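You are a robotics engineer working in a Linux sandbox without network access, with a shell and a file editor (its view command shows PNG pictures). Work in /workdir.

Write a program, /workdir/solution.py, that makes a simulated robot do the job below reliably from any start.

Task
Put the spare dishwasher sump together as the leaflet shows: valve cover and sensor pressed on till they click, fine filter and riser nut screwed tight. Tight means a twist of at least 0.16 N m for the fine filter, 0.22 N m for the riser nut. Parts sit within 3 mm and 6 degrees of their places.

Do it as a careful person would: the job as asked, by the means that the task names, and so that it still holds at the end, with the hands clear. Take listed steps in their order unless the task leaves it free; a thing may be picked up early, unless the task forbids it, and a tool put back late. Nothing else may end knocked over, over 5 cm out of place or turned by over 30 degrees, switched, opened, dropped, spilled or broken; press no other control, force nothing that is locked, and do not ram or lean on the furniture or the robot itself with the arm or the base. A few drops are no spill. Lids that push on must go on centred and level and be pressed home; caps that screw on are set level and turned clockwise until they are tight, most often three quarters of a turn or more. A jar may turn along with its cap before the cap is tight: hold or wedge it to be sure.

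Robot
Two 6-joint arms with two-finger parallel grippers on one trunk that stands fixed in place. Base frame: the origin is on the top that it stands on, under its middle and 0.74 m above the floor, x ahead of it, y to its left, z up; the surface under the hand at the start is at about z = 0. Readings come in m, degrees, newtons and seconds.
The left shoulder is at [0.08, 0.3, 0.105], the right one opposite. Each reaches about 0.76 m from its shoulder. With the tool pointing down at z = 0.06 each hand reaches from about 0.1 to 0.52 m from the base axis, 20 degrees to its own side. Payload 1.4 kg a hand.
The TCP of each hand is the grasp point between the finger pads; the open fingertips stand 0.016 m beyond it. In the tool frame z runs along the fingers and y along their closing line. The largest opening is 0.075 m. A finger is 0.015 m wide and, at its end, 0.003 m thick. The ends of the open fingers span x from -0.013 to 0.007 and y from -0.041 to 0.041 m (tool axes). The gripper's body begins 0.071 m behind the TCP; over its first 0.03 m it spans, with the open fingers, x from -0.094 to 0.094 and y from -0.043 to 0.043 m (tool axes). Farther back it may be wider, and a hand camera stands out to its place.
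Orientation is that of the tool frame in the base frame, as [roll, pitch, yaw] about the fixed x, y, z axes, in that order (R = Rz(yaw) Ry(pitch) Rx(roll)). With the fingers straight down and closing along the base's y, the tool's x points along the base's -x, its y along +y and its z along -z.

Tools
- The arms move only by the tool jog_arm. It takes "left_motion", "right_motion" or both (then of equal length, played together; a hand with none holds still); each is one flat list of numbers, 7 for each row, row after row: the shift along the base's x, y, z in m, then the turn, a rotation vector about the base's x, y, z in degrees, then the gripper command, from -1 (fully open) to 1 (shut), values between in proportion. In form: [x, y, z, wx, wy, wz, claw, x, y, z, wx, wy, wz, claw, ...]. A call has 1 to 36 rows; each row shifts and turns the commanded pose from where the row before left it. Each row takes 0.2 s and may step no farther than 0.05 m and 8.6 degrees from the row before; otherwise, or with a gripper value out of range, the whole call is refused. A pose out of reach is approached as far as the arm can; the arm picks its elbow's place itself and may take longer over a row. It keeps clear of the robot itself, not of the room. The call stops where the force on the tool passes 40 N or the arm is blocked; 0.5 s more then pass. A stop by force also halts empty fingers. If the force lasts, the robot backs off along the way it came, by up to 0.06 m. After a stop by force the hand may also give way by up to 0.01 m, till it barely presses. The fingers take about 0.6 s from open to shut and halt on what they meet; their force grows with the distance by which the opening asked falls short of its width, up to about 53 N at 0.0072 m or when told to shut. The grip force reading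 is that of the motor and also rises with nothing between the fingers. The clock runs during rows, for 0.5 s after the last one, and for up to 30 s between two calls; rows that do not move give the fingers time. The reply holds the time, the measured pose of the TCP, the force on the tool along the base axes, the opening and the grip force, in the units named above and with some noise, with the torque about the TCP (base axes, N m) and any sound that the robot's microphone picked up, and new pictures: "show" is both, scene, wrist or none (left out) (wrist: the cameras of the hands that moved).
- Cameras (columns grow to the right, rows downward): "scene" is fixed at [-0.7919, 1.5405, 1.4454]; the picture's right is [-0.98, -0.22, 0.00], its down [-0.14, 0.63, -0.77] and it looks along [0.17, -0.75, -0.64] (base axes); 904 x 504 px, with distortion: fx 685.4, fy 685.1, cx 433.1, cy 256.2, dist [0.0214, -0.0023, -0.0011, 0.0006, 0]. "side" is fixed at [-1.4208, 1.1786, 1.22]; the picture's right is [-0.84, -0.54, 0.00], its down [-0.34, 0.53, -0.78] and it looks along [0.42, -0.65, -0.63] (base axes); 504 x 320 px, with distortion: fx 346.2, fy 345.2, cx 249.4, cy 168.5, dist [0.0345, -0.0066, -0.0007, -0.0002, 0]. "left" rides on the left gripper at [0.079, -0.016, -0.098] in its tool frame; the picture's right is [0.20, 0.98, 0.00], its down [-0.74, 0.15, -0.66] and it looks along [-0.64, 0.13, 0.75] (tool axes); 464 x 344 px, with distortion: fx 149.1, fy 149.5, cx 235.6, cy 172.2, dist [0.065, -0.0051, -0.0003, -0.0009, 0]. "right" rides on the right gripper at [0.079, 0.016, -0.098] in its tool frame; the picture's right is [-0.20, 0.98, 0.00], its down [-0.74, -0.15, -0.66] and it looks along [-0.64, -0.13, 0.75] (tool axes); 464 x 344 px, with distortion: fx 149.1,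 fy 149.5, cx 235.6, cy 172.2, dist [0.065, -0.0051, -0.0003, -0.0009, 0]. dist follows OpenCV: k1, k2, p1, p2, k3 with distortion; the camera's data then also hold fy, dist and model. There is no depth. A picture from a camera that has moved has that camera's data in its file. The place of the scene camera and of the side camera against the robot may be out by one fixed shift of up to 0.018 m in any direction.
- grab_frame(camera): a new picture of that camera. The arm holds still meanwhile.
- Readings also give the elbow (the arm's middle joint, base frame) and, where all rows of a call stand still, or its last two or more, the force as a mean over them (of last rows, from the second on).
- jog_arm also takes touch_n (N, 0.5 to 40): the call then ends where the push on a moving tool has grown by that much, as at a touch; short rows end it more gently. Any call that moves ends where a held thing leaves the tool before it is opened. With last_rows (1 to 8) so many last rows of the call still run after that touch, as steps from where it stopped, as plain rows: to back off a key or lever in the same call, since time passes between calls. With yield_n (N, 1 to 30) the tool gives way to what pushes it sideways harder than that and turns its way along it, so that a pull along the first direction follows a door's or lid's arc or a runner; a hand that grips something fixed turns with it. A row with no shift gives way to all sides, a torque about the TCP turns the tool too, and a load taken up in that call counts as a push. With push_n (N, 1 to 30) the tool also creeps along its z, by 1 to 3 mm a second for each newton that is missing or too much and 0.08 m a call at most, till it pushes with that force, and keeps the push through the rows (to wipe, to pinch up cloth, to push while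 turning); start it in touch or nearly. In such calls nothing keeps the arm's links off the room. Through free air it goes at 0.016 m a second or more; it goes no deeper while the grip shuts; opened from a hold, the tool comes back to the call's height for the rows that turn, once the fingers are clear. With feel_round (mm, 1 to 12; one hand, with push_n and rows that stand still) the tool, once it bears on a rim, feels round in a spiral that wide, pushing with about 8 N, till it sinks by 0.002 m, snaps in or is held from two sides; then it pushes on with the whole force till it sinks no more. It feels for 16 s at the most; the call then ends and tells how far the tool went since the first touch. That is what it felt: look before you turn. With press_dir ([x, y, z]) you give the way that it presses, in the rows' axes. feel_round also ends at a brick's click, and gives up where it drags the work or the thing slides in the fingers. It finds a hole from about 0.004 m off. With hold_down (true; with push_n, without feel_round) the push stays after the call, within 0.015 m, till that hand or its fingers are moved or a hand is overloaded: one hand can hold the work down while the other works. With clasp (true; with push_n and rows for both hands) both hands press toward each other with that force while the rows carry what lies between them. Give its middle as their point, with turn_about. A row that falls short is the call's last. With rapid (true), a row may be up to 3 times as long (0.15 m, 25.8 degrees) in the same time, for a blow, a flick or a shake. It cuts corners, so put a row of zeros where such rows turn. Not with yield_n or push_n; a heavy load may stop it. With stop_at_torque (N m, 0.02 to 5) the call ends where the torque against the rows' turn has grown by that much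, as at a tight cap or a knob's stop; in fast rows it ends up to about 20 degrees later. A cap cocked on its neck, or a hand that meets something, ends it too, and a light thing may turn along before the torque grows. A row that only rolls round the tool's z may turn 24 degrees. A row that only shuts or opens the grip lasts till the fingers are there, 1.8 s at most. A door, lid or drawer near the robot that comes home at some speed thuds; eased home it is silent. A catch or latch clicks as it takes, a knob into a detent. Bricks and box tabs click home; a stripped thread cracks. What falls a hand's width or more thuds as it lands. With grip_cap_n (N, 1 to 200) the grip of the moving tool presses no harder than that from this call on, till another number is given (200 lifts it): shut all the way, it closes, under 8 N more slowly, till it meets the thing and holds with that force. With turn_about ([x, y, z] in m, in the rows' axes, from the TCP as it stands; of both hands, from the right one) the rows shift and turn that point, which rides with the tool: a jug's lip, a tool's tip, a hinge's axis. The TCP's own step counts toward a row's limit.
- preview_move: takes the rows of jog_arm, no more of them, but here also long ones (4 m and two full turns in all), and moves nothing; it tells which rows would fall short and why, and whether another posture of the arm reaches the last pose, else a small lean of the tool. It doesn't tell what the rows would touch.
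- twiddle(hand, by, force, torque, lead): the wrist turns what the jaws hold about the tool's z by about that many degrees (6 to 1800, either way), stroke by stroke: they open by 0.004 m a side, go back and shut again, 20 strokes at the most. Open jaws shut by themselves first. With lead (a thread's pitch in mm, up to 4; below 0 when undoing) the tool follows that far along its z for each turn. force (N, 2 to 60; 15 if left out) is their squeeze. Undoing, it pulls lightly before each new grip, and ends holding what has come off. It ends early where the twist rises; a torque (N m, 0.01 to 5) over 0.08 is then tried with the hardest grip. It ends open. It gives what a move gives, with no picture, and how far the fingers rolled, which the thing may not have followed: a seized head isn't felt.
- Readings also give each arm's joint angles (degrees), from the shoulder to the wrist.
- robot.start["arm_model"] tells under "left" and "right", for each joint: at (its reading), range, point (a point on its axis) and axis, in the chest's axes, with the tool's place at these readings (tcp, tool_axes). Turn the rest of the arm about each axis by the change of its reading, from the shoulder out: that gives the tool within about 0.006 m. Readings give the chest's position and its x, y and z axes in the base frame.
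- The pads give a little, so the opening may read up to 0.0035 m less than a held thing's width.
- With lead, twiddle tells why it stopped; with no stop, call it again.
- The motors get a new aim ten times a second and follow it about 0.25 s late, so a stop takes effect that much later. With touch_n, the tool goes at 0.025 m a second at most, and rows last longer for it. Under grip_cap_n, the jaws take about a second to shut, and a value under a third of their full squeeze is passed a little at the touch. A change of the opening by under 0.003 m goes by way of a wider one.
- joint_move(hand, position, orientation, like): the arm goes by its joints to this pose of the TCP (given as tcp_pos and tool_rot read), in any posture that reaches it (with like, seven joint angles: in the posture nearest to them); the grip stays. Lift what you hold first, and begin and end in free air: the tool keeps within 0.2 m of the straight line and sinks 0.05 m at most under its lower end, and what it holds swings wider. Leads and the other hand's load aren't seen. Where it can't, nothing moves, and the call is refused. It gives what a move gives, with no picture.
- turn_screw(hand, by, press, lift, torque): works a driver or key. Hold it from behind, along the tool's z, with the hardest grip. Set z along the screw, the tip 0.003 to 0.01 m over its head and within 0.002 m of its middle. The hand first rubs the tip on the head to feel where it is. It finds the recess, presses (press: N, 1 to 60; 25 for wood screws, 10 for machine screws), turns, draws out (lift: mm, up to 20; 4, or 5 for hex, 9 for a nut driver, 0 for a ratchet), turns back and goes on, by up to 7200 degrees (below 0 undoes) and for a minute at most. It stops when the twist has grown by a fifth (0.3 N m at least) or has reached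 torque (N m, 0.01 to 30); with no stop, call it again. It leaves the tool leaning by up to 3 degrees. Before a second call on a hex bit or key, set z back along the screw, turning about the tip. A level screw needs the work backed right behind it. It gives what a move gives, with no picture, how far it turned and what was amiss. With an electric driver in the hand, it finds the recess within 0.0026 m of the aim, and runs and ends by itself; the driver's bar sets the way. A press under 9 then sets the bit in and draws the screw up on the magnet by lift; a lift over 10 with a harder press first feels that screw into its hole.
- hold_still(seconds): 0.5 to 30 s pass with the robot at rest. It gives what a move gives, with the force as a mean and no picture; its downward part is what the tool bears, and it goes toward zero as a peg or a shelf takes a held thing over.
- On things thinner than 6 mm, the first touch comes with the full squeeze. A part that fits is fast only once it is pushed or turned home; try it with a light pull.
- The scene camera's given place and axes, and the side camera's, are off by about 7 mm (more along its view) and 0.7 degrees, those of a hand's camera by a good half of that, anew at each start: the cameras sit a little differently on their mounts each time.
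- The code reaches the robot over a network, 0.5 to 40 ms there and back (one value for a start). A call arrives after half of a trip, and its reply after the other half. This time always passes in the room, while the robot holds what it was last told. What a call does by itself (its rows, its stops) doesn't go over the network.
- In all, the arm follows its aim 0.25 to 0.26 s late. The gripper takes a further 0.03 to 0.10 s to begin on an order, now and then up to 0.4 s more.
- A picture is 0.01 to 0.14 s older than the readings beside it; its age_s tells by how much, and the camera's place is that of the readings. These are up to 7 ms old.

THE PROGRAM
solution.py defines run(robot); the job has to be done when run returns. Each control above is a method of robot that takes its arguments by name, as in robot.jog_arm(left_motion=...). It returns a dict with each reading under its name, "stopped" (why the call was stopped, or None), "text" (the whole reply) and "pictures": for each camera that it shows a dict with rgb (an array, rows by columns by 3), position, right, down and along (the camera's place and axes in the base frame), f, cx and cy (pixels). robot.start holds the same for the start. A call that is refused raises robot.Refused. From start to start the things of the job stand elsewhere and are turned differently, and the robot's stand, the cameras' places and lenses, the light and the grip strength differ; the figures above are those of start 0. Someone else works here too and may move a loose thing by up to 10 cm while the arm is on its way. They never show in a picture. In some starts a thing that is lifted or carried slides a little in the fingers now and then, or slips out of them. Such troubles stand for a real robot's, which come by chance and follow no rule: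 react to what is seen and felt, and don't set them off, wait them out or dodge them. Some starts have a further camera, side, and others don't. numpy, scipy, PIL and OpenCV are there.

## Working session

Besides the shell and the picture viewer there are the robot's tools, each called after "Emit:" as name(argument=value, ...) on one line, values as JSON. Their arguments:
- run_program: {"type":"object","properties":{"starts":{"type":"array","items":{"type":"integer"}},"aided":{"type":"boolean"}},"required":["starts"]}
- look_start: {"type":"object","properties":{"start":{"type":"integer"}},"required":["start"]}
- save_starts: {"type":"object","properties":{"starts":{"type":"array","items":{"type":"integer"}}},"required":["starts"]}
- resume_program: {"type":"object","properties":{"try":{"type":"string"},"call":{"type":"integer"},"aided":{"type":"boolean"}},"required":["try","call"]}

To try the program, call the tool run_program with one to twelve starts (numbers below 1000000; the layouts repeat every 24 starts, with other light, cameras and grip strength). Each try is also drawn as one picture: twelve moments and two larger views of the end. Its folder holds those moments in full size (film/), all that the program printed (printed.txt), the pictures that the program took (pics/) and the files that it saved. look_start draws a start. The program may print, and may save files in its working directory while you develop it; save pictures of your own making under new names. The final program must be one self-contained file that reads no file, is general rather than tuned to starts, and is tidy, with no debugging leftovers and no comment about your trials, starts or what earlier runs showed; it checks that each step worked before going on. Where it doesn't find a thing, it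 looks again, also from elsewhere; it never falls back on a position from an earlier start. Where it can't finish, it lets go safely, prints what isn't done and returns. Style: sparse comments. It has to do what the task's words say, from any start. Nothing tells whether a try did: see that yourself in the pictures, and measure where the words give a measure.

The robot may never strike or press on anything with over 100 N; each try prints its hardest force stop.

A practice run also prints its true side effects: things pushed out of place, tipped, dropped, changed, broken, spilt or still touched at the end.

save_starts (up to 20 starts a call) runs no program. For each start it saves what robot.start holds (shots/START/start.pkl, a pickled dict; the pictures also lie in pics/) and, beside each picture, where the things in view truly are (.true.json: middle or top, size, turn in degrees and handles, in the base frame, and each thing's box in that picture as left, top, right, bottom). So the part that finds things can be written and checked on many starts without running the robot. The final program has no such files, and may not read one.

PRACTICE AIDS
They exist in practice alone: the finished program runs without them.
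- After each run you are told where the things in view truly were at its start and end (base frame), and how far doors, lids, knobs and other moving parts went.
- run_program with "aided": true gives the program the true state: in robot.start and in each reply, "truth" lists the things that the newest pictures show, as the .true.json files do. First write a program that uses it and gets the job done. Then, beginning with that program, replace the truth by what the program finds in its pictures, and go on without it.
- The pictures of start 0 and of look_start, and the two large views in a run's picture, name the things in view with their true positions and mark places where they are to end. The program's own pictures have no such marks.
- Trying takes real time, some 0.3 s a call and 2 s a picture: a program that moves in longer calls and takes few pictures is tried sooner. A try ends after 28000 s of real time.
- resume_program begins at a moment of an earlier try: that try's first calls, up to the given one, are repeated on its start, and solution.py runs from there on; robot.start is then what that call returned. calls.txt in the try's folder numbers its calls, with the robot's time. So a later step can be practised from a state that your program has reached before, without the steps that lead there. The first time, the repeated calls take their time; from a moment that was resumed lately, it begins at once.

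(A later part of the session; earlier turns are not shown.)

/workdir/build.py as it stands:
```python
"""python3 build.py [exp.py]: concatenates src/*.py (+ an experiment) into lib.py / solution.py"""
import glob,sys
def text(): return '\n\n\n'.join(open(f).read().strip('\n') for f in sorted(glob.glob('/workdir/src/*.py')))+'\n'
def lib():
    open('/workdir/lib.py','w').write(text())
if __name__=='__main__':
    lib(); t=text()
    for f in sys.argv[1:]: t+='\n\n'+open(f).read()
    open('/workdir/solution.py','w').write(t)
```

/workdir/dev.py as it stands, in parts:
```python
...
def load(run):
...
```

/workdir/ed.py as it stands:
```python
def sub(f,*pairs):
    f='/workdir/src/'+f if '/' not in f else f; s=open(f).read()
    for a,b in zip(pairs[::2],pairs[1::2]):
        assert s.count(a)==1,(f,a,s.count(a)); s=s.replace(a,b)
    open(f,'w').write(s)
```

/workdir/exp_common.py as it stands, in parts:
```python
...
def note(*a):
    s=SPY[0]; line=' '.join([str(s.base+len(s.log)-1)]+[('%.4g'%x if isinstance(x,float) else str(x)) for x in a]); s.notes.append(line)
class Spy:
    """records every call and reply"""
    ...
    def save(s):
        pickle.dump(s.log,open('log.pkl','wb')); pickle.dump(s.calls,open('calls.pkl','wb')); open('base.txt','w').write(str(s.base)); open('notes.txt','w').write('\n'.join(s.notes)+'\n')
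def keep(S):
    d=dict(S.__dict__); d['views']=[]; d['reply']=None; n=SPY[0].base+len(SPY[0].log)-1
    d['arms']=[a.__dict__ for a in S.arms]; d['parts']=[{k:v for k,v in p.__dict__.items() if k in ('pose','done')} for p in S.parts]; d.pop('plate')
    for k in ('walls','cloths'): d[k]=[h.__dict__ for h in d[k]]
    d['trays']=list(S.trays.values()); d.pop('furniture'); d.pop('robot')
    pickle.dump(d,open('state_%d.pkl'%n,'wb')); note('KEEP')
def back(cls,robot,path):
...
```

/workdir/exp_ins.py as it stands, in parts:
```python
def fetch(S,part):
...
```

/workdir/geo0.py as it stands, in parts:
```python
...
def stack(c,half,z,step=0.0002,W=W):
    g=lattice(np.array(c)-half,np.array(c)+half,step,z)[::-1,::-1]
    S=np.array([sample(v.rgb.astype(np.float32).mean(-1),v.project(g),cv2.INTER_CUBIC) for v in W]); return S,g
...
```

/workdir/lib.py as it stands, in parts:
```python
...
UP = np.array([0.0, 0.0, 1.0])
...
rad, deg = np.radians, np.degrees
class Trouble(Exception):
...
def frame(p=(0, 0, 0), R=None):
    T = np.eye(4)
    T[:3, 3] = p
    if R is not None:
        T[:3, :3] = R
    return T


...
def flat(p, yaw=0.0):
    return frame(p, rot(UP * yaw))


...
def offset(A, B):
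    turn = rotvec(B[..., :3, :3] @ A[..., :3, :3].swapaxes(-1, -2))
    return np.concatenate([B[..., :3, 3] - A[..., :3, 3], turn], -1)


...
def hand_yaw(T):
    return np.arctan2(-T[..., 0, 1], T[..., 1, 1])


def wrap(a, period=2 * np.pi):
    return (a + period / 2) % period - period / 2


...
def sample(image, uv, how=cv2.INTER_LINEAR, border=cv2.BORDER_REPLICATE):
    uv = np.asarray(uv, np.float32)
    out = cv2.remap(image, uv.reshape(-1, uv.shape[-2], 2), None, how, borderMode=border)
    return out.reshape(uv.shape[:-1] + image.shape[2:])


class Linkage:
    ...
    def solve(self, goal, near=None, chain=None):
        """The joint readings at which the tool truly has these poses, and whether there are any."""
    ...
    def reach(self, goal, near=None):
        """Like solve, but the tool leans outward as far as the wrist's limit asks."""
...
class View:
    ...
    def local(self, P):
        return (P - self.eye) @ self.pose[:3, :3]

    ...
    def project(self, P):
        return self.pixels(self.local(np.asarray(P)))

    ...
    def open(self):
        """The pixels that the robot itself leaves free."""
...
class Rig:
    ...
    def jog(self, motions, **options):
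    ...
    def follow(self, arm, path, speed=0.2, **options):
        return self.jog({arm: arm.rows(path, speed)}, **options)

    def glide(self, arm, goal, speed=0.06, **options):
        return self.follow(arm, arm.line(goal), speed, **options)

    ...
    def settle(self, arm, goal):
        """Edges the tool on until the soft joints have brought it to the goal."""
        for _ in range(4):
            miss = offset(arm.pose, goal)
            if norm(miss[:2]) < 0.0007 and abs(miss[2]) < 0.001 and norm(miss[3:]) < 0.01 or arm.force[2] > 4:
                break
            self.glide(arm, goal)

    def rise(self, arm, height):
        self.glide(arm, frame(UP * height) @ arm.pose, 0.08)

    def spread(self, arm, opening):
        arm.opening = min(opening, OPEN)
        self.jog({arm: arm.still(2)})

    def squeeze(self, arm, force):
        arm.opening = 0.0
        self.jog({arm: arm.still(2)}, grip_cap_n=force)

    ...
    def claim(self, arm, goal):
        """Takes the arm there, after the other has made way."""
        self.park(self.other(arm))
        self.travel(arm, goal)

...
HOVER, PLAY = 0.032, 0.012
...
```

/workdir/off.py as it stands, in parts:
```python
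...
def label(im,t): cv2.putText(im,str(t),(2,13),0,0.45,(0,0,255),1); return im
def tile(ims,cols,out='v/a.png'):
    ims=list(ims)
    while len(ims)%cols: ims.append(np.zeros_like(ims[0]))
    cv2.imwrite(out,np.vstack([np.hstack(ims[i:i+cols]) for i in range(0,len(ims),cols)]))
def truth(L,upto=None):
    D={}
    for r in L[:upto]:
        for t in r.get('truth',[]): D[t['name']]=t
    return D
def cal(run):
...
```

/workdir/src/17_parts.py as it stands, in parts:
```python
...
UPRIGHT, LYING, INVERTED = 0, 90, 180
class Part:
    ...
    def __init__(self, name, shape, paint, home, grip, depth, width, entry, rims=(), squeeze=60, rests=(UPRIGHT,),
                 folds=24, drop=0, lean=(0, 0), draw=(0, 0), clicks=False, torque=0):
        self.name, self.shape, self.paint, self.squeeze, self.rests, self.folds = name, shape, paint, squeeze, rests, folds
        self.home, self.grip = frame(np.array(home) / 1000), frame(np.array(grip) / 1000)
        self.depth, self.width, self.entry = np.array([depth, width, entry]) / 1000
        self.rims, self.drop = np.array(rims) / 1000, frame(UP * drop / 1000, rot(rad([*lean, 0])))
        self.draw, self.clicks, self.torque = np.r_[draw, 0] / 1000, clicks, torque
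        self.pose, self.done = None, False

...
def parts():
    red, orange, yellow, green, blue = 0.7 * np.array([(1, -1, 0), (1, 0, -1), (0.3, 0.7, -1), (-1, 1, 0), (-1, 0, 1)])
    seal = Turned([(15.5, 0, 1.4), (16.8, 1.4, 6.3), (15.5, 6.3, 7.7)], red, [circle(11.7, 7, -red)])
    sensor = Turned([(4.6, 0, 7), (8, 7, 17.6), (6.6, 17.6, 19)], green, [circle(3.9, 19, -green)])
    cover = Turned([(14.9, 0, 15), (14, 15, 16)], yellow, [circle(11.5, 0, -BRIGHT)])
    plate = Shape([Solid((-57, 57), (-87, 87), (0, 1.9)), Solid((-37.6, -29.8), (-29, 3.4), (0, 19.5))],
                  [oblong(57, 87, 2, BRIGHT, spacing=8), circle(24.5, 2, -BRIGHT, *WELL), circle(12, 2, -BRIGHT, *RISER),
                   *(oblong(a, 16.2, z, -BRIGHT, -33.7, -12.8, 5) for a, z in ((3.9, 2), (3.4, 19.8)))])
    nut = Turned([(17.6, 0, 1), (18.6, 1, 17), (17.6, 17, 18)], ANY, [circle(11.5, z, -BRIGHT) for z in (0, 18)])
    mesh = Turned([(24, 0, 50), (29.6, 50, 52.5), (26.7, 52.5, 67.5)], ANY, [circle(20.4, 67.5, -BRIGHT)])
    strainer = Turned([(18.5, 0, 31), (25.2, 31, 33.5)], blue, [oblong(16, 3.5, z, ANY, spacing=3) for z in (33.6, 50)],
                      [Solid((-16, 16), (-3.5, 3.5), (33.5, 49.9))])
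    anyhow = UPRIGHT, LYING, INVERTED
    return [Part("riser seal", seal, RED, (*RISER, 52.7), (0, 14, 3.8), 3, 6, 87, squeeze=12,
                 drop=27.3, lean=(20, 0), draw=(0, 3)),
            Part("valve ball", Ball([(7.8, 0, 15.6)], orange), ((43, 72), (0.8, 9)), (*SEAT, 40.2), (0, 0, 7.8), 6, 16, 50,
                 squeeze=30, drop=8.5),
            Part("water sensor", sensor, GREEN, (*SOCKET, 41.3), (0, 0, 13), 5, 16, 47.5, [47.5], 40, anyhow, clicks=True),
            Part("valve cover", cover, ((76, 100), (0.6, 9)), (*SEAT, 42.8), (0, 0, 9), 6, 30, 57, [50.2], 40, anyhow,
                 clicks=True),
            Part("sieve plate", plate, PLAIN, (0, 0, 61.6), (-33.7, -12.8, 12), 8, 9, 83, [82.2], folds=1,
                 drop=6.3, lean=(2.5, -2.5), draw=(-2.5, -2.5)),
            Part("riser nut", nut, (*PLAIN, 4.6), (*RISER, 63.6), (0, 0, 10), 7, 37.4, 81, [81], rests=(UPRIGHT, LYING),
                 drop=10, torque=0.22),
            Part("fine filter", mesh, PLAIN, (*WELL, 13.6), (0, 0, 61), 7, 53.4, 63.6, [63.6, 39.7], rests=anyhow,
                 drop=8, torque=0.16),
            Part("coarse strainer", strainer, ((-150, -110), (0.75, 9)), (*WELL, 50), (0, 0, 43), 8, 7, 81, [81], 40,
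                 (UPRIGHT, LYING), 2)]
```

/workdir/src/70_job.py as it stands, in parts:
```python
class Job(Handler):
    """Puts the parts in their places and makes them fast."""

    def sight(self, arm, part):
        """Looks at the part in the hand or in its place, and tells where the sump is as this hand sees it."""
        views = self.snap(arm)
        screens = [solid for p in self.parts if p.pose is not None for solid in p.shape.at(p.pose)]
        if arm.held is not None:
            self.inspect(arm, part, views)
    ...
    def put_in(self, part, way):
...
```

```bash
cd /workdir && cat src/40_robot.py src/50_scene.py; cat off.py t12.py exp3.py exp10.py
```

```text
OPEN = 0.075
CRUISE = 0.135
CLUTTER = Solid((-100, 1000), (-1000, 1000), (0, 68))


class Arm(Linkage):
    def __init__(self, start, side):
        super().__init__(start, side)
        self.opening, self.held, self.load = OPEN, None, None
        self.note(start)

    def note(self, reply):
        self.q, self.width = self.angles(reply), reply[self.side + "_grip_width"]
        self.force = np.array(reply[self.side + "_contact_force"])
        self.torque = np.array(reply[self.side + "_wrist_torque"])

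    @property
    def pose(self):
        return self.true(self.q)

    def line(self, goal, q=None):
        """Joint angles along the straight way to this pose."""
        q = self.q if q is None else q
        start = self.true(q)
        way = offset(start, goal)
        path = [q]
        for share in np.linspace(0, 1, 2 + int(max(norm(way[:3]) / 0.012, norm(way[3:]) / 0.15)))[1:]:
            q, found = self.reach(nudged(start, share * way), q)
            if not found:
                break
            path.append(q)

    def pace(self, path, speed):
        """How many rows it takes up to each point of the path."""
        poses = self.chain(path)[0]
        steps = offset(poses[:-1], poses[1:])
        effort = np.maximum(norm(steps[:, :3], axis=1) / (0.2 * speed), norm(steps[:, 3:], axis=1) / rad(7.5))
        return np.r_[0, np.cumsum(effort + 1e-6)]

    def rows(self, path, speed, count=None):
        path = np.vstack([self.q, path])
        pace = self.pace(path, speed)
        count = count or int(pace[-1]) + 1
        steps = np.minimum(1, 0.3 + 0.35 * np.minimum(np.arange(count + 2), np.arange(count + 2)[::-1]))
        steps = steps if count > 2 else np.ones(count)
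        at = np.r_[0, np.cumsum(steps)] * pace[-1] / steps.sum()
        return self.steps(np.transpose([np.interp(at, pace, joint) for joint in path.T]))

    def steps(self, path):
        """One row from each of these postures to the next."""
        poses = self.chain(path)[0]
        moves = offset(poses[:-1], poses[1:])
        return np.c_[moves[:, :3], deg(moves[:, 3:]), np.full(len(moves), 1 - 2 * self.opening / OPEN)]

    def still(self, count=1):
        return np.tile([0, 0, 0, 0, 0, 0, 1 - 2 * self.opening / OPEN], (count, 1))


class Rig:
    """The two arms: moves that keep clear of what is known to stand about, and pictures."""

    def __init__(self, robot):
        self.robot, self.reply, self.heard = robot, robot.start, ""
        self.arms = [Arm(robot.start, side) for side in ("left", "right")]
        self.furniture = [drum(45, (0, 900))] + [Solid((20, 100), (-105, 105), (0, 8)).at(frame(arm.foot * [0, 1, 0]))
                                                 for arm in self.arms]

    def other(self, arm):
        return self.arms[arm is self.arms[0]]

    def jog(self, motions, **options):
        for first in range(0, max(map(len, motions.values())), 36):
            calls = {arm.side + "_motion": rows[first:first + 36].ravel().tolist() for arm, rows in motions.items()}
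            self.reply = self.robot.jog_arm(**calls, **options)
            self.heard += self.reply.get("heard") or ""
            for arm in self.arms:
                arm.note(self.reply)
            if self.reply["stopped"]:
                break
        return self.reply["stopped"]

    def follow(self, arm, path, speed=0.2, **options):
        return self.jog({arm: arm.rows(path, speed)}, **options)

    def glide(self, arm, goal, speed=0.06, **options):
        return self.follow(arm, arm.line(goal), speed, **options)

    def wiggle(self, arm, offsets, **options):
        """Takes the tool through these offsets from where it is, a row each."""
        poses = np.array([arm.pose] + [nudged(arm.pose, x) for x in offsets])
        return self.jog({arm: arm.steps(arm.solve(poses, arm.q)[0])}, **options)

    def settle(self, arm, goal):
        """Edges the tool on until the soft joints have brought it to the goal."""
        for _ in range(4):
            miss = offset(arm.pose, goal)
            if norm(miss[:2]) < 0.0007 and abs(miss[2]) < 0.001 and norm(miss[3:]) < 0.01 or arm.force[2] > 4:
                break
            self.glide(arm, goal)

    def rise(self, arm, height):
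        self.glide(arm, frame(UP * height) @ arm.pose, 0.08)

    def spread(self, arm, opening):
        arm.opening = min(opening, OPEN)
        self.jog({arm: arm.still(2)})

    def squeeze(self, arm, force):
        arm.opening = 0.0
        self.jog({arm: arm.still(2)}, grip_cap_n=force)

    def snap(self, *arms):
        self.jog({arm: arm.still() for arm in arms}, show="wrist")
        return [View(arm, self.arms, self.reply) for arm in arms]

    def obstacles(self):
        return self.furniture

    def gaps(self, arm, q, solids, width=None, load=None):
        """How far each bit of the arm stays from these solids, and from the robot's own bases and links."""
        middles, radii = arm.body(q, arm.width if width is None else width, load)
        hand = middles[..., 10:, :]
        bases = [drum(55, (0, 150)).at(frame(a.foot)) for a in self.arms]
        own = norm(hand[..., :15, None, :] - middles[..., None, :5, :], axis=-1).min(-1) - radii[10:25] - 0.04
        return np.concatenate([gap(solids + bases, hand) - radii[10:], own,
                               gap(solids, middles[..., 2:10, :]) - radii[2:10]], -1)

    def room(self, arm, q, solids):
        other = self.other(arm)
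        (middles, radii), (balls, sizes) = arm.body(q, arm.width), other.body(other.q, other.width)
        apart = norm(middles[..., :25, None, :] - balls[:25], axis=-1) - radii[:25, None] - sizes[:25] - 0.01
        return np.minimum(self.gaps(arm, q, solids, load=arm.load).min(-1), apart.min((-1, -2)))

    def route(self, arm, goal):
        """Joint angles from here to the goal: straight if that is free, else up, across and down."""
        straight, solids = np.linspace(arm.q, goal, 12), self.obstacles()
        room = self.room(arm, straight, solids)
        if np.abs(goal - arm.q).max() < 0.12 and room.min() > min(0.01, room[0], room[-1]) - 0.001:
            return straight
        best = -1, None
        for height, tucked in ((0, 0), (CRUISE - 0.03, 0), (CRUISE, 0), (CRUISE + 0.03, 0), (CRUISE + 0.03, 1),
                               (CRUISE + 0.08, 1)):
            up, down = (arm.line(frame(UP * max(0, height - T[2, 3])) @ T, q) for q in (arm.q, goal) for T in [arm.true(q)])
            stops = [up[-1], down[-1]]
            if tucked:
                stops[1:1] = [np.r_[q[0], rad([5, 80, 70, 90]), q[5]] for q in stops]
            across = np.vstack([np.linspace(a, b, 24) for a, b in zip(stops, stops[1:])])
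            room = self.room(arm, across, solids + [CLUTTER]).min()
            best = max(best, (room, np.vstack([up, across, down[::-1]])), key=lambda option: option[0])
            if room > 0.012:
                break
        if best[0] < 0:
            raise Trouble(f"the {arm.side} arm finds no free way")
        return best[1]

    def travel(self, arm, goal):
        if self.follow(arm, self.route(arm, goal), 0.2 if arm.load is None else 0.13):
            raise Trouble(f"the {arm.side} arm met something on its way")

    def park(self, arm):
        spots = np.array([hand_pose(arm.foot + [0.17 * np.cos(a), 0.17 * np.sin(a), 0.2], a, 0.4)
                          for a in arm.sign * rad([30, 15, 0, -15, -30])])
        q, found = arm.reach(spots)
        goal = q[np.argmax(np.minimum(self.room(arm, q, self.obstacles()), 0.03) - ~found)]
        if np.abs(goal - arm.q).max() > 0.05:
            self.travel(arm, goal)

    def claim(self, arm, goal):
        """Takes the arm there, after the other has made way."""
        self.park(self.other(arm))
        self.travel(arm, goal)

    def viewpoints(self, point, arms=None, count=2, height=0.125):
        """Free postures from which the point shows well, from sides as different as can be."""
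        options = []
        for arm in arms or self.arms:
            goals = np.array([hand_pose((*point[:2] + ahead * np.array([np.cos(yaw), np.sin(yaw)]), height), yaw)
                              for yaw in rad(np.arange(0, 360, 20)) for ahead in (0.05, 0.0, -0.06, -0.13)])
            q, found = arm.reach(goals)
            found &= self.gaps(arm, q, self.obstacles(), OPEN).min(-1) > 0.012
            for angles, camera in zip(q[found], arm.true(q[found]) @ arm.mount):
                sight = point - camera[:3, 3]
                x, y, z = sight @ camera[:3, :3]
                if z > 0 and abs(x) < z and -0.9 * z < y < -0.15 * z:
                    options.append([norm(sight) + 0.1 * norm(camera[:2, 2]), unit(sight), arm, angles])
        chosen = []
        while options and len(chosen) < count:
            options.sort(key=lambda option: -option[0])
            _, sight, arm, angles = options.pop()
            chosen.append((arm, angles))
            for option in options:
                option[0] += 0.1 * max(0, 1 - norm(option[1] - sight) / 0.6)
        return chosen
# Poses of the left hand (place, yaw, pitch, roll) that show the bench and bend every joint; the right one mirrors them.
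SURVEY = [((0.3, 0.21, 0.135), -20, 0, 0), ((0.31, 0.2, 0.135), 70, 0, 0), ((0.22, 0.19, 0.15), 55, 0, 0),
          ((0.2, 0.3, 0.13), 0, 0, -28), ((0.25, 0.17, 0.17), -35, 28, 0), ((0.2, 0.2, 0.125), -35, 0, 28),
          ((0.18, 0.15, 0.105), -55, 0, 0), ((0.22, 0.19, 0.15), -135, 0, 0), ((0.3, 0.2, 0.135), -110, -25, 0)]
TABLE = Solid((-2000, 2000), (-2000, 2000), (-100, 0))
ON_TABLE = [0.004, 0.004, 0.0007, 0.003, 0.003, 0.03]


class Scene(Rig):
    """What stands where on the bench, as the hand cameras have seen it."""

    def __init__(self, robot):
        super().__init__(robot)
        self.parts = parts()
        self.plate = self.parts[4]
        self.sump, self.walls, self.cloths, self.trays = None, [], [], {}
        self.views = [View(arm, self.arms, robot.start) for arm in self.arms]

    def things(self, *but):
        solids = [] if self.sump is None else SUMP.at(self.sump)
        for shape, pose in [*self.trays.items()] + [(p.shape, p.pose) for p in self.parts if p not in but]:
            solids += [] if pose is None else shape.at(pose)
        return solids

    def obstacles(self, *but):
        return self.furniture + self.walls + self.cloths + self.things(*but) + [TABLE]

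    def screens(self, point, *but):
        return nearby(self.things(*but), point, 0.15)

    def tour(self, stops):
        """Takes a picture from each of these postures that can be reached."""
        views = []
        for arm in self.arms[::-1]:
            postures = [q for owner, q in stops if owner is arm]
            while postures:
                q = postures.pop(int(np.argmin([np.abs(q - arm.q).max() for q in postures])))
                self.claim(arm, q)
                views += self.snap(arm)
        return views

    def sweep(self):
        x, y = self.sump[:2, 3]
        places = (-0.16, -0.36), (0.06, -0.33), (-0.15, -0.15), (0.08, -0.15), (0, 0), (-0.1, 0.25), (0.06, 0.25)
        return self.tour([stop for dx, dy in places for stop in self.viewpoints(np.array([x + dx, y + dy, 0.01]))])

    def survey(self):
        for (x, y, z), yaw, pitch, roll in SURVEY:
            goals = {a: hand_pose((x, a.sign * y, z), *rad([a.sign * yaw, pitch, a.sign * roll])) for a in self.arms}
            paths = {arm: np.linspace(arm.q, arm.reach(goal)[0], 20) for arm, goal in goals.items()}
            count = max(int(arm.pace(path, 0.2)[-1]) + 1 for arm, path in paths.items())
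            if self.jog({arm: arm.rows(path, 0.2, count) for arm, path in paths.items()}):
                raise Trouble("an arm met something while looking round")
            self.views += self.snap(*self.arms)
        calibrate(self.arms, self.views, True)
        self.sump = fit(SUMP, search(SUMP, self.views), self.views[4:], ON_TABLE).pose
        self.walls = [walls(self.views, self.things())]
        self.views += self.sweep()
        calibrate(self.arms, self.views, False)
        self.chart(self.views)

    def chart(self, views):
        """Places everything that these views show."""
        self.sump = fit(SUMP, self.sump, closest(views, self.sump[:3, 3] + 0.05 * UP, count=10), ON_TABLE).pose
        self.trays = {shape: tray(views, paint) for paint, shape in TRAYS}
        self.walls = [walls(views, self.things())]
        for part in sorted(self.parts, key=lambda part: -part.shape.radius):
            self.spot(part, views)
        self.cloths = [cloths(views, self.things())]

    def find(self, part, point):
        """Looks for the part round this point, then all over the bench."""
        part.pose = None
        views = self.tour(self.viewpoints(point, count=3))
        self.spot(part, views)
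        if part.pose is None:
            self.spot(part, views + self.sweep())
        note('find', part.name, None if part.pose is None else (1000 * part.middle, part.tilt))
        if part.pose is None:
            raise Trouble(f"the {part.name} is nowhere to be seen")

    def floor(self, point):
        inside = any(pose is not None and shape.solids[0].at(pose).gap(point * [1, 1, 0]) < 0.0005
                     for shape, pose in self.trays.items())
        return 0.004 if inside else 0.0

    def rested(self, part, pose):
        """The pose put flat on the table or tray, if it is nearly so."""
        lowest = carry(pose, part.shape.skin)[:, 2].min()
        floor, tilt = self.floor(pose[:3, 3]), np.arccos(np.clip(pose[2, 2], -1, 1))
        if abs(wrap(tilt, np.pi)) < 0.15 and part is not self.plate:
            pose = nudged(pose, np.r_[0, 0, 0, cross(pose[:3, 2], UP) * np.sign(pose[2, 2])])
            lowest = carry(pose, part.shape.skin)[:, 2].min()
        return frame(UP * (floor - lowest)) @ pose if lowest < floor + 0.0035 and part is not self.plate else pose

    def spot(self, part, views):
        """Sets the part's pose from these views, or to None."""
        part.pose, best = None, 0.45
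        if part is self.plate:
            pose = search(part.shape, views, 0.016)
            screens = self.screens(pose[:3, 3])
            found = fit(part.shape, pose, closest(views, pose[:3, 3] + 0.02 * UP, screens, 8),
                        [0.005, 0.005, 0.006, 0.06, 0.06, 0.04], (6, 4, 2, 1.5), screens)
            part.pose = found.pose if found.share > 0.55 else None
            return
        tub = Solid((-62, 62), (-92, 92), (0, 110)).at(self.sump)
        grid = lattice(*BENCH, 0.003, 0.002 + part.shape.height / 2)
        grid[tub.gap(grid) < 0, 2] += 0.04
        known = self.walls + [drum(60, (0, 900))]
        if part.paint[0] == PLAIN[0]:
            known += self.things() + [tub] + [Solid((-200, 60), (-60, 60), (0, 200)).at(frame(a.foot)) for a in self.arms]
            known += [] if self.plate.pose is None else [Solid((-57, 57), (-87, 87), (-30, 60)).at(self.plate.pose)]
        for point in (point for level in (0, 0.012, 0.025) for point in blobs(part, views, grid + UP * level, known)):
            screens = self.screens(point, part)
            near = closest(views, point + UP * part.shape.height / 2, screens)
            found = stance(part, point, near, screens)
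            if found.share > best and painted(part, found.pose, near, screens) > 0.35:
                part.pose, best = self.rested(part, found.pose), found.share
            if best > 0.6:
                break
import build; build.lib()
from lib import *
import lib as _lib; _lib.note=lambda *a: None
import pickle,sys,time,glob,json,os
np.set_printoptions(precision=4,suppress=True,linewidth=170)
def loadlog(run,upto=999):
    L=pickle.load(open(f'runs/{run}/log.pkl','rb')); arms=[Linkage(L[0],h) for h in ('left','right')]; V=[]
    for i,r in enumerate(L[:upto+1]):
        for a in arms:
            if a.side in r.get('pictures',{}): V.append(View(a,arms,r)); V[-1].i=i
    return L,arms,V
def report(arms,V):
    for a in arms:
        t=a.errors; print(a.side[0],'dq',deg(t[:6]).round(1),'base',(1000*t[6:9]).round(1),deg(t[9:12]).round(2),'sag',deg(t[12:15]).round(2),'mount',(1000*t[15:18]).round(1),deg(t[18:]).round(2))
    d=np.array([v.slop for v in V]); print('  slop',(1000*d[:,:3].std(0)).round(2),deg(d[:,3:].std(0)).round(3))
def crop(v,P,half,px=480,gamma=0.75,img=None):
    P=np.array(P,float); d=P-v.eye; L=norm(d); z=d/L; x=np.cross(z,UP)
    if norm(x)<0.15: x=-v.pose[:3,0]; x=x-z*(x@z)
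    x/=norm(x); y=np.cross(z,x); s=(np.arange(px)-px/2+0.5)/px*2*half
    uv=v.project(P+s[None,:,None]*x+s[:,None,None]*y)
    im=sample(v.colours if img is None else img,uv,cv2.INTER_CUBIC,cv2.BORDER_CONSTANT).clip(0,255)
    eye=v.eye.copy()
    f=lambda Q: (lambda w:(np.stack([w@x,w@y],-1)/(w@z)[...,None]*L/(2*half)*px+px/2-0.5))(np.asarray(Q)-eye)
    return np.ascontiguousarray((255*(im[...,::-1]/255.)**gamma).astype(np.uint8)),f
def dots(im,uv,col=(0,0,255),r=1.2):
    for q in np.reshape(uv,(-1,2)):
        if np.abs(q).max()<5000: cv2.circle(im,tuple((q*16).astype(int)),int(r*16),col,-1,cv2.LINE_AA,4)
def label(im,t): cv2.putText(im,str(t),(2,13),0,0.45,(0,0,255),1); return im
def tile(ims,cols,out='v/a.png'):
    ims=list(ims)
    while len(ims)%cols: ims.append(np.zeros_like(ims[0]))
    cv2.imwrite(out,np.vstack([np.hstack(ims[i:i+cols]) for i in range(0,len(ims),cols)]))
def truth(L,upto=None):
    D={}
    for r in L[:upto]:
        for t in r.get('truth',[]): D[t['name']]=t
    return D
def cal(run):
    f=f'runs/{run}/cal.pkl'; L,arms,V=loadlog(run)
    if not os.path.exists(f):
        calibrate(arms,V[:20],True)
        for v in V: v.update()
        calibrate(arms,V[:40],False); pickle.dump(([a.errors for a in arms],[v.slop for v in V]),open(f,'wb'))
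    E,S=pickle.load(open(f,'rb'))
    for a,e in zip(arms,E): a.errors=e
    for v,s in zip(V,S): v.slop=s; v.update()
    return L,arms,V
def scene(run):
    L,arms,V=cal(run)
    class R: start=L[0]
    S=Scene(R)
    for a,b in zip(S.arms,arms): a.errors=b.errors; a.note(L[-1])
    S.views=V; return L,S
def stored(n):
    S=pickle.load(open(f'runs/008_start{n}/scene.pkl','rb')); S.__class__=Handler; P=parts()
    for a,b in zip(P,S.parts): a.pose=b.pose
    S.parts=P; S.plate=P[4]; return S
def film(run,calls,point,half=0.04,px=260,cols=6,state=None):
    """crops of the hand pictures of these calls round a point (sump frame mm, or 'tcp')"""
    L=pickle.load(open(f'runs/{run}/log.pkl','rb')); st=state or sorted(glob.glob(f'runs/{run}/state_*.pkl'))[0]; d=pickle.load(open(st,'rb')); arms=[]
    for x in d['arms']: a=Arm.__new__(Arm); a.__dict__.update(x); arms.append(a)
    base=int(open(f'runs/{run}/base.txt').read()) if os.path.exists(f'runs/{run}/base.txt') else 0; ims=[]; V=[]
    for i,r in enumerate(L):
        if i+base in calls:
            for a in arms:
                if a.side in r.get('pictures',{}):
                    v=View(a,arms,r); v.i=i+base; V.append(v); P=carry(v.hand,[0,0,0.01]) if point=='tcp' else carry(d['sump'],np.array(point)/1000); ims.append(label(crop(v,P,half,px)[0],i+base))
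    if ims: tile(ims,min(cols,len(ims)))
    return L,V,d
def state(run,n):
    d=pickle.load(open(f'runs/{run}/state_{n}.pkl','rb')); arms=[]
    for x in d['arms']: a=Arm.__new__(Arm); a.__dict__.update(x); arms.append(a)
    return d,arms
def views(run,arms,calls):
    L=pickle.load(open(f'runs/{run}/log.pkl','rb')); base=int(open(f'runs/{run}/base.txt').read()); V=[]
    for i in calls:
        for a in arms:
            if a.side in L[i-base].get('pictures',{}): V.append(View(a,arms,L[i-base])); V[-1].i=i; V[-1].truth={t['name']:t for t in L[i-base].get('truth',[])}
    return V
def overlay(v,items,P,half=0.03,px=500):
    im,f=crop(v,P,half,px)
    for (shape,pose,*scr),col in zip(items,[(0,255,0),(255,0,0),(0,255,255),(255,0,255)]*3):
        dots(im,f(visible_edges(shape,pose,v,scr[0] if scr else ())[1][:,:3]),col)
    return label(im,v.i)
def handler(path,cls=None):
    import types
    g=dict(vars(_lib)); exec(open('exp_common.py').read(),g); return g['back'](cls or Handler,None,path)
from off import *
from itertools import product
def inhand(name,runs):
    """views with the part in the hand + truth; the start pose comes from the nearest earlier state"""
    out=[]
    for run,n,calls in runs:
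        d,arms=state(run,n)
        for v in views(run,arms,calls):
            if v.arm.held is not None: out.append((v,v.hand@v.arm.held,np.array(v.truth[name]['centre'])*1000,d['sump']))
    return out
DATA={'valve cover':[('015_start24',140,[140,142,144,146]),('012_start24',138,[138,140,142,144])],
 'water sensor':[('015_start24',109,[109,111,115,117]),('012_start24',102,[102,104,108,110])],
 'riser nut':[('015_start24',201,[201,203,209,211])],'valve ball':[('015_start24',81,[81,83,89,91]),('012_start24',82,[82,84,86,88])],
 'sieve plate':[('015_start24',165,[165,168,170,172])]}
def test(name,shape,show=False,half=0.022):
    rows=[];ims=[]
    for v,p,t,s in inhand(name,DATA[name]):
        f=fit(shape,p,[v],[0.004,0.004,0.004,0.01,0.03,0.01],(4,2,1.5,1.5),axes=v.hand[:3,:3])
        c=1000*carry(f.pose,UP*shape.height/2); rows.append([c[2]-t[2],f.share])
        if show: ims.append(overlay(v,[(shape,f.pose)],c/1000,half,375))
    rows=np.array(rows); return ims if show else '%s mean %.2f share %.2f'%(rows[:,0].round(1),rows[:,0].mean(),rows[:,1].mean())
if __name__=='__main__':
    P={p.name:p for p in parts()}; ims=[]
    for n in DATA:
        print(n,test(n,P[n].shape))
        if n!='sieve plate': ims+=test(n,P[n].shape,True,P[n].shape.radius*1.2+0.005)[:3]
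    tile([ims[i+3*j] for i in range(3) for j in range(4)],4)
def over(S,part,put):
    arm=put.arm; home=put.hand@inv(put.hold); lift=part.entry+0.008-home[2,3]
    S.claim(arm,arm.reach(frame(UP*lift)@home@inv(arm.held),put.q)[0]); V=S.snap(arm)
    S.inspect(arm,part,V); f=fit(SUMP,S.sump,V,ON_TABLE,(4,2,1.5),part.shape.at(arm.pose@arm.held)+[s for p in S.parts if p.pose is not None for s in p.shape.at(p.pose)])
    note('sump',round(f.share,2),1000*offset(S.sump,f.pose))
    home=f.pose@inv(S.sump)@home; return home
def insert(S,part,put):
    arm=put.arm; home=over(S,part,put); hand=home@inv(arm.held); near=frame(UP*(part.entry+0.002-home[2,3]))@hand
    S.glide(arm,near); S.settle(arm,near); note('near',1000*offset(near,arm.pose)); S.snap(arm)
    stop=S.glide(arm,frame(-UP*0.004)@hand,touch_n=3); note('in',stop,1000*offset(hand,arm.pose),arm.force,sound(S)); S.snap(arm)
    return hand
def run(robot):
    robot=Spy(robot); S=Handler(robot)
    try:
        note(os.getcwd(),os.path.exists('/workdir/runs/008_start24/cal.pkl'))
        S.survey(); keep(S)
        for part in S.parts[:2]:
            pick,put,final=S.plan(part); S.pick(part,pick); S.inspect(pick.arm,part,S.snap(pick.arm)); keep(S)
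            insert(S,part,put); S.release(put.arm,part); S.rise(put.arm,0.04); S.snap(put.arm); keep(S)
    except Exception: print(traceback.format_exc())
    finally: robot.save()
def fetch(S,part):
    for k in range(4):
        pick,put,final=S.plan(part); arm=pick.arm
        if S.pick(part,pick):
            S.inspect(arm,part,S.snap(arm))
            if final: keep(S); return put
            S.claim(arm,arm.reach(frame(UP*HOVER)@put.hand,put.q)[0]); S.inspect(arm,part,S.snap(arm)); hand=put.hand@inv(put.hold)@inv(arm.held)
            stop=S.glide(arm,frame(-UP*0.002)@hand,touch_n=7); note('setdown',stop,1000*offset(hand,arm.pose)); S.release(arm,part); S.rise(arm,HOVER); S.snap(arm); note(tru(S,part.name),1000*part.middle)
def run(robot):
    robot=Spy(robot); S=back(Job,robot,'/workdir/runs/009_start24/state_48.pkl'); seal,ball,sensor,cover,plate,nut,mesh,strainer=S.parts; S.heard=''
    try:
        for part in S.parts[:6]:
            S.put_in(part,fetch(S,part)); keep(S)
            if part is seal: S.press(part,0)
            if part.clicks: S.press(part,12)
        note([round(w.cost,2) for w in S.arc(nut)])
    except Exception: print(traceback.format_exc())
    finally: robot.save()
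```

```bash
cd /workdir && ls; ls v | head -50; ls start0/pics; python3 - <<'E'
import pickle
L=pickle.load(open('runs/021_start24/log.pkl','rb'))
for t in L[-1]['truth']: print(t)
L=pickle.load(open('runs/009_start24/log.pkl','rb'))
D={}
for r in L[:48]:
    for t in r.get('truth',[]): D[t['name']]=t
for k in D: print(k,{a:b for a,b in D[k].items() if a not in('name','box')})
E
```

```text
build.py
dev.py
ed.py
exp1.py
exp10.py
exp11.py
exp12.py
exp2.py
exp3.py
exp4.py
exp5.py
exp6.py
exp7.py
exp8.py
exp9.py
exp_common.py
exp_ins.py
explore_base.py
fake.py
fitarm.py
fitarm2.py
geo0.py
geo1.py
geo2.py
geo3.py
geo4.py
grip.pkl
grip0.py
grip1.py
kin0.py
lib.py
mont.py
n.sh
off.py
outline_check.py
pics
pos.pkl
run_sfm.py
runs
sfm.py
shots
solution.py
src
start0
t1.py
t10.py
t11.py
t12.py
t2.py
t3.py
t4.py
t5.py
t6.py
t7.py
t8.py
t9.py
tab0.py
v
view_crop.py
a.png
b.png
000_left.json
000_left.png
000_right.json
000_right.png
000_scene.json
000_scene.png
000_side.json
000_side.png
{'name': 'spare sump unit', 'centre': [0.319, 0.159, 0.041], 'size': [0.19, 0.204, 0.081], 'yaw': -91.0, 'tilt': 0, 'foot_top_z': [0.0, 0.081]}
{'name': 'riser seal', 'centre': [0.32, 0.111, 0.057], 'size': [0.034, 0.034, 0.009], 'yaw': 42.0, 'tilt': 0, 'foot_top_z': [0.053, 0.062]}
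{'name': 'sieve plate', 'centre': [0.301, 0.159, 0.072], 'size': [0.174, 0.114, 0.02], 'yaw': -92.0, 'tilt': 0, 'foot_top_z': [0.062, 0.082]}
{'name': 'coarse strainer', 'centre': [0.376, -0.162, 0.029], 'size': [0.05, 0.05, 0.05], 'yaw': 140.0, 'tilt': 0, 'foot_top_z': [0.004, 0.054]}
{'name': 'fine filter', 'centre': [0.303, -0.259, 0.034], 'size': [0.059, 0.059, 0.068], 'yaw': -104.0, 'tilt': 0, 'foot_top_z': [0.0, 0.068]}
{'name': 'riser nut', 'centre': [0.32, 0.111, 0.073], 'size': [0.038, 0.038, 0.018], 'yaw': 53.0, 'tilt': 0, 'foot_top_z': [0.064, 0.082]}
{'name': 'beige parts tray', 'centre': [0.309, -0.091, 0.007], 'size': [0.2, 0.22, 0.014], 'yaw': -88.0, 'tilt': 0, 'foot_top_z': [0.0, 0.014]}
{'name': 'red tea towel', 'centre': [0.35, -0.327, 0.02], 'corners': [[0.236, -0.38, 0.001], [0.459, -0.361, 0.009], [0.485, -0.268, 0.002], [0.226, -0.326, 0.001]], 'top_z': 0.065, 'own_corners': [[0.226, -0.326, 0.001], [0.316, -0.373, 0.001], [0.474, -0.258, 0.001], [0.396, -0.364, 0.02]], 'lies_open': 0.19}
{'name': 'linen box', 'centre': [0.311, 0.156, -0.137], 'size': [0.288, 0.392, 0.073], 'yaw': 0.0, 'tilt': 0, 'foot_top_z': [-0.174, -0.101]}
{'name': 'sump leaflet', 'centre': [0.61, 0.17, 0.133], 'size': [0.42, 0.193, 0.265], 'yaw': -91.0, 'tilt': 0, 'foot_top_z': [0.0, 0.265]}
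{'name': 'blue parts tray', 'centre': [0.284, 0.398, 0.008], 'size': [0.2, 0.22, 0.016], 'yaw': -81.0, 'tilt': 0, 'foot_top_z': [0.0, 0.016]}
{'name': 'drain pump motor', 'centre': [0.361, 0.156, -0.271], 'size': [0.12, 0.09, 0.084], 'yaw': -90.0, 'tilt': 0, 'foot_top_z': [-0.313, -0.229]}
{'name': 'scrap tray', 'centre': [0.361, -0.004, -0.306], 'size': [0.13, 0.13, 0.014], 'yaw': -90.0, 'tilt': 0, 'foot_top_z': [-0.313, -0.299]}
{'name': 'spare spray arm', 'centre': [0.181, 0.156, -0.286], 'size': [0.426, 0.058, 0.053], 'yaw': -90.0, 'tilt': 0, 'foot_top_z': [-0.313, -0.26]}
spare sump unit {'centre': [0.319, 0.159, 0.041], 'size': [0.19, 0.204, 0.081], 'yaw': -91.0, 'tilt': 0, 'foot_top_z': [0.0, 0.081]}
riser seal {'centre': [0.207, 0.387, 0.016], 'size': [0.034, 0.034, 0.009], 'yaw': -81.0, 'tilt': 0, 'foot_top_z': [0.012, 0.021]}
sieve plate {'centre': [0.227, 0.458, 0.025], 'size': [0.174, 0.114, 0.02], 'yaw': 161.0, 'tilt': 1, 'foot_top_z': [0.013, 0.038]}
coarse strainer {'centre': [0.376, -0.162, 0.029], 'size': [0.05, 0.05, 0.05], 'yaw': 140.0, 'tilt': 0, 'foot_top_z': [0.004, 0.054]}
valve cover {'centre': [0.31, -0.104, 0.012], 'size': [0.03, 0.03, 0.016], 'yaw': 136.0, 'tilt': 0, 'foot_top_z': [0.004, 0.021]}
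water sensor {'centre': [0.107, -0.017, 0.01], 'size': [0.016, 0.016, 0.019], 'yaw': -61.0, 'tilt': 0, 'foot_top_z': [0.0, 0.019]}
fine filter {'centre': [0.303, -0.259, 0.034], 'size': [0.059, 0.059, 0.068], 'yaw': -104.0, 'tilt': 0, 'foot_top_z': [0.0, 0.068]}
riser nut {'centre': [0.281, -0.165, 0.013], 'size': [0.038, 0.038, 0.018], 'yaw': 38.0, 'tilt': 0, 'foot_top_z': [0.004, 0.022]}
red tea towel {'centre': [0.35, -0.327, 0.02], 'corners': [[0.236, -0.38, 0.001], [0.459, -0.361, 0.009], [0.485, -0.268, 0.002], [0.226, -0.326, 0.001]], 'top_z': 0.065, 'own_corners': [[0.226, -0.326, 0.001], [0.316, -0.373, 0.001], [0.474, -0.258, 0.001], [0.396, -0.364, 0.02]], 'lies_open': 0.19}
blue parts tray {'centre': [0.284, 0.399, 0.008], 'size': [0.2, 0.22, 0.016], 'yaw': -81.0, 'tilt': 0, 'foot_top_z': [0.0, 0.016]}
beige parts tray {'centre': [0.309, -0.091, 0.007], 'size': [0.2, 0.22, 0.014], 'yaw': -88.0, 'tilt': 0, 'foot_top_z': [0.0, 0.014]}
sump leaflet {'centre': [0.61, 0.17, 0.133], 'size': [0.42, 0.193, 0.265], 'yaw': -91.0, 'tilt': 0, 'foot_top_z': [0.0, 0.265]}
linen box {'centre': [0.311, 0.156, -0.137], 'size': [0.288, 0.392, 0.073], 'yaw': 0.0, 'tilt': 0, 'foot_top_z': [-0.174, -0.101]}
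green glass cloth {'centre': [0.303, 0.647, 0.022], 'corners': [[0.32, 0.573, 0.01], [0.384, 0.617, 0.008], [0.238, 0.773, 0.001], [0.21, 0.688, 0.003]], 'top_z': 0.058, 'own_corners': [[0.358, 0.699, 0.007], [0.318, 0.6, 0.001], [0.367, 0.617, 0.032], [0.238, 0.773, 0.001]], 'lies_open': 0.25}
new impeller {'centre': [0.361, 0.316, -0.3], 'size': [0.04, 0.04, 0.018], 'yaw': -90.0, 'tilt': 0, 'foot_top_z': [-0.309, -0.291]}
axle cap {'centre': [0.351, -0.222, -0.301], 'size': [0.022, 0.022, 0.015], 'yaw': -90.0, 'tilt': 0, 'foot_top_z': [-0.309, -0.294]}
drain pump motor {'centre': [0.361, 0.156, -0.271], 'size': [0.12, 0.09, 0.084], 'yaw': -90.0, 'tilt': 0, 'foot_top_z': [-0.313, -0.229]}
spray disc {'centre': [0.241, -0.184, -0.302], 'size': [0.056, 0.056, 0.014], 'yaw': -90.0, 'tilt': 0, 'foot_top_z': [-0.309, -0.295]}
spare spray arm {'centre': [0.181, 0.156, -0.286], 'size': [0.426, 0.058, 0.053], 'yaw': -90.0, 'tilt': 0, 'foot_top_z': [-0.313, -0.26]}
valve ball {'centre': [0.105, 0.045, 0.008], 'size': [0.016, 0.016, 0.016], 'yaw': -162.0, 'tilt': 0, 'foot_top_z': [0.0, 0.016]}
beige narrow tray {'centre': [0.311, -0.184, -0.305], 'size': [0.16, 0.3, 0.015], 'yaw': -90.0, 'tilt': 0, 'foot_top_z': [-0.313, -0.298]}
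hub nut {'centre': [0.203, 0.458, -0.3], 'size': [0.042, 0.042, 0.017], 'yaw': -90.0, 'tilt': 0, 'foot_top_z': [-0.309, -0.292]}
scrap tray {'centre': [0.361, -0.004, -0.306], 'size': [0.13, 0.13, 0.014], 'yaw': -90.0, 'tilt': 0, 'foot_top_z': [-0.313, -0.299]}
grey narrow tray {'centre': [0.311, 0.496, -0.305], 'size': [0.16, 0.3, 0.015], 'yaw': -90.0, 'tilt': 0, 'foot_top_z': [-0.313, -0.298]}
```

```bash
cd /workdir && cat > t13.py <<'E'
from off import *
L,arms,V=cal('008_start24')
# leaflet: bottom edge x~0.513, top x~0.706, z 0.265
T=truth(L)['sump leaflet']; print(T)
c=np.array(T['centre']); 
u=np.linspace(0.21,-0.21,1260); w=np.linspace(1,0,980)
best=[]
for v in V:
    P=np.stack(np.broadcast_arrays((c[0]-0.096+0.185*w)[:,None],(c[1]+u)[None,:],(0.265*w)[:,None]),-1)
    uv=v.project(P); seen=sample(v.open,uv,cv2.INTER_NEAREST,cv2.BORDER_CONSTANT)*(v.local(P)[...,2]>0.02)
    best.append((seen[490:,630:].mean()/norm(v.eye-[0.55,0.05,0.06]),v.i,sample(v.colours,uv,cv2.INTER_CUBIC)))
best.sort(key=lambda b:-b[0])
tile([label(np.ascontiguousarray(b[2][300:,::][...,::-1].clip(0,255).astype(np.uint8)),b[1]) for b in best[:2]],1)
E
python3 t13.py
```

```text
{'name': 'sump leaflet', 'centre': [0.61, 0.17, 0.133], 'size': [0.42, 0.193, 0.265], 'yaw': -91.0, 'tilt': 0, 'foot_top_z': [0.0, 0.265]}
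```

View /workdir/v/a.png

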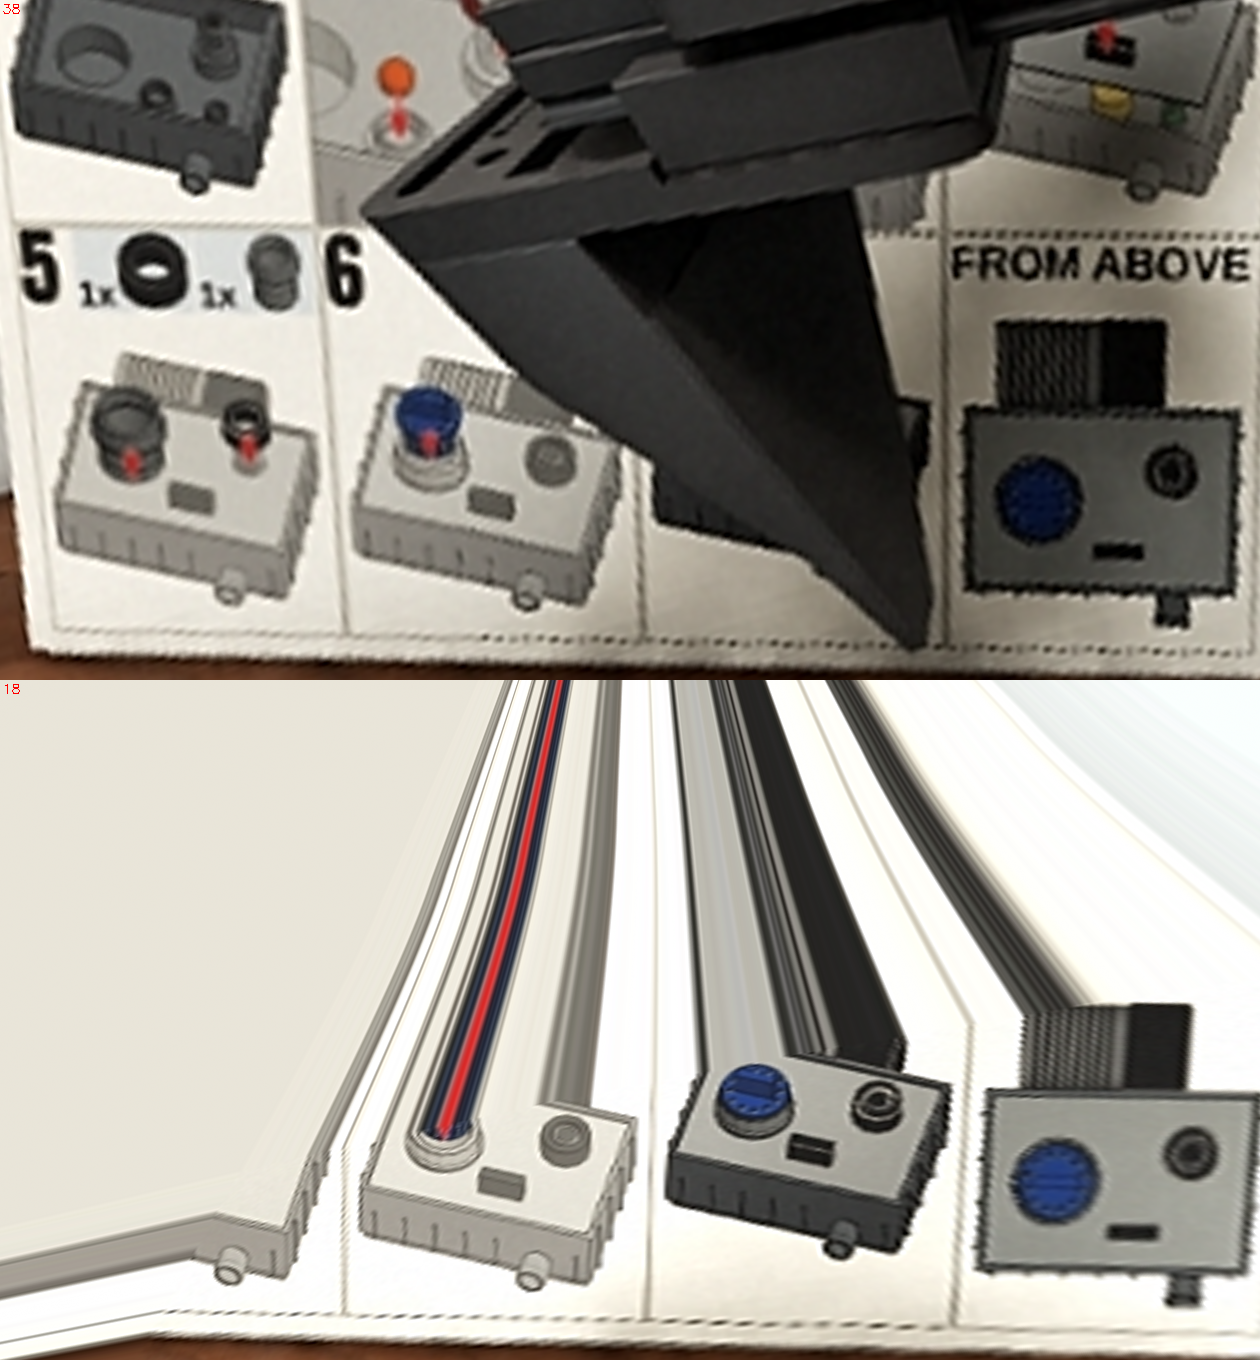

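```bash
cd /workdir
python3 - <<'E'
from ed import sub
sub('17_parts.py',"folds=24, drop=0, lean=(0, 0), draw=(0, 0), clicks=False, torque=0):","folds=24, turn=0, drop=0, lean=(0, 0), draw=(0, 0), clicks=False, torque=0):",
"self.home, self.grip = frame(np.array(home) / 1000), frame","self.home, self.grip = flat(np.array(home) / 1000, rad(turn)), frame",
"(UPRIGHT, LYING), 2)]","(UPRIGHT, LYING), folds=2, turn=90)]")
open('/workdir/src/70_job.py','a').write('''
    def screw(self, part):
        """Turns the part clockwise, stroke by stroke, till a fresh grip meets the torque at once."""
        arc = self.arc(part)
        if len(arc) < 4:
            raise Trouble(f"no hand can turn the {part.name}")
        arm, hands, path = arc[0].arm, np.array([way.hand for way in arc]), np.array([way.q for way in arc])
        level, total, firm = self.lack(part)[2], 0.0, False
        arm.opening = part.width + PLAY
        self.claim(arm, arm.reach(frame(UP * (level + 0.022)) @ hands[0], path[0])[0])
        while total < 6:
            start = frame(UP * (max(level - 0.002, 0) + 0.002)) @ hands
            path = arm.solve(start, path)[0]
            if self.glide(arm, start[0], touch_n=9):
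                raise Trouble(f"the fingers do not get round the {part.name}")
            self.settle(arm, start[0])
            self.squeeze(arm, 60)
            if abs(arm.width - part.width) > 0.008:
                raise Trouble(f"the fingers have not got the {part.name}")
            rows = arm.rows(path, 0.2, int(2.5 * len(path)) - 2)
            rows[:, 2] -= 0.002 / len(rows)
            w = arm.width
            stop = self.jog({arm: rows}, stop_at_torque=part.torque + 0.08) or ""
            turned = wrap(hand_yaw(hands[0]) - hand_yaw(arm.pose)) / (2 * np.pi)
            note('stroke', w, round(360 * turned), 1000 * offset(start[0], arm.pose)[:3], arm.force, 100 * arm.torque, stop[:40], self.heard)
            self.spread(arm, part.width + PLAY)
            level, total = level - PITCH * turned, total + max(turned, 0.1)
            if "torque" in stop and firm and turned < 0.06:
                break
            firm = "torque" in stop
            self.follow(arm, path[int(np.argmin(np.abs(path - arm.q).max(1)))::-1])
        self.rise(arm, 0.03)
        self.sight(arm, part)
        return total < 6

    def lack(self, part):
        """How far the part is shifted, raised and tilted from its place."""
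        place = inv(self.sump @ part.home) @ part.pose
        return np.r_[place[:3, 3], np.arccos(np.clip(place[2, 2], -1, 1))]
''')
sub('70_job.py',"class Job(Handler):","PITCH = 0.003\n\n\nclass Job(Handler):")
E
cat > exp13.py <<'E'
def run(robot):
    robot=Spy(robot); S=back(Job,robot,'/workdir/runs/021_start24/state_288.pkl'); seal,ball,sensor,cover,plate,nut,mesh,strainer=S.parts; S.heard=''
    try:
        note(S.screw(nut)); keep(S)
        S.put_in(mesh,fetch(S,mesh)); keep(S)
        note(S.screw(mesh)); keep(S)
        S.put_in(strainer,fetch(S,strainer)); keep(S)
    except Exception: print(traceback.format_exc())
    finally: robot.save()
E
python3 build.py exp_common.py exp_ins.py exp13.py
```

```text
(no output)
```

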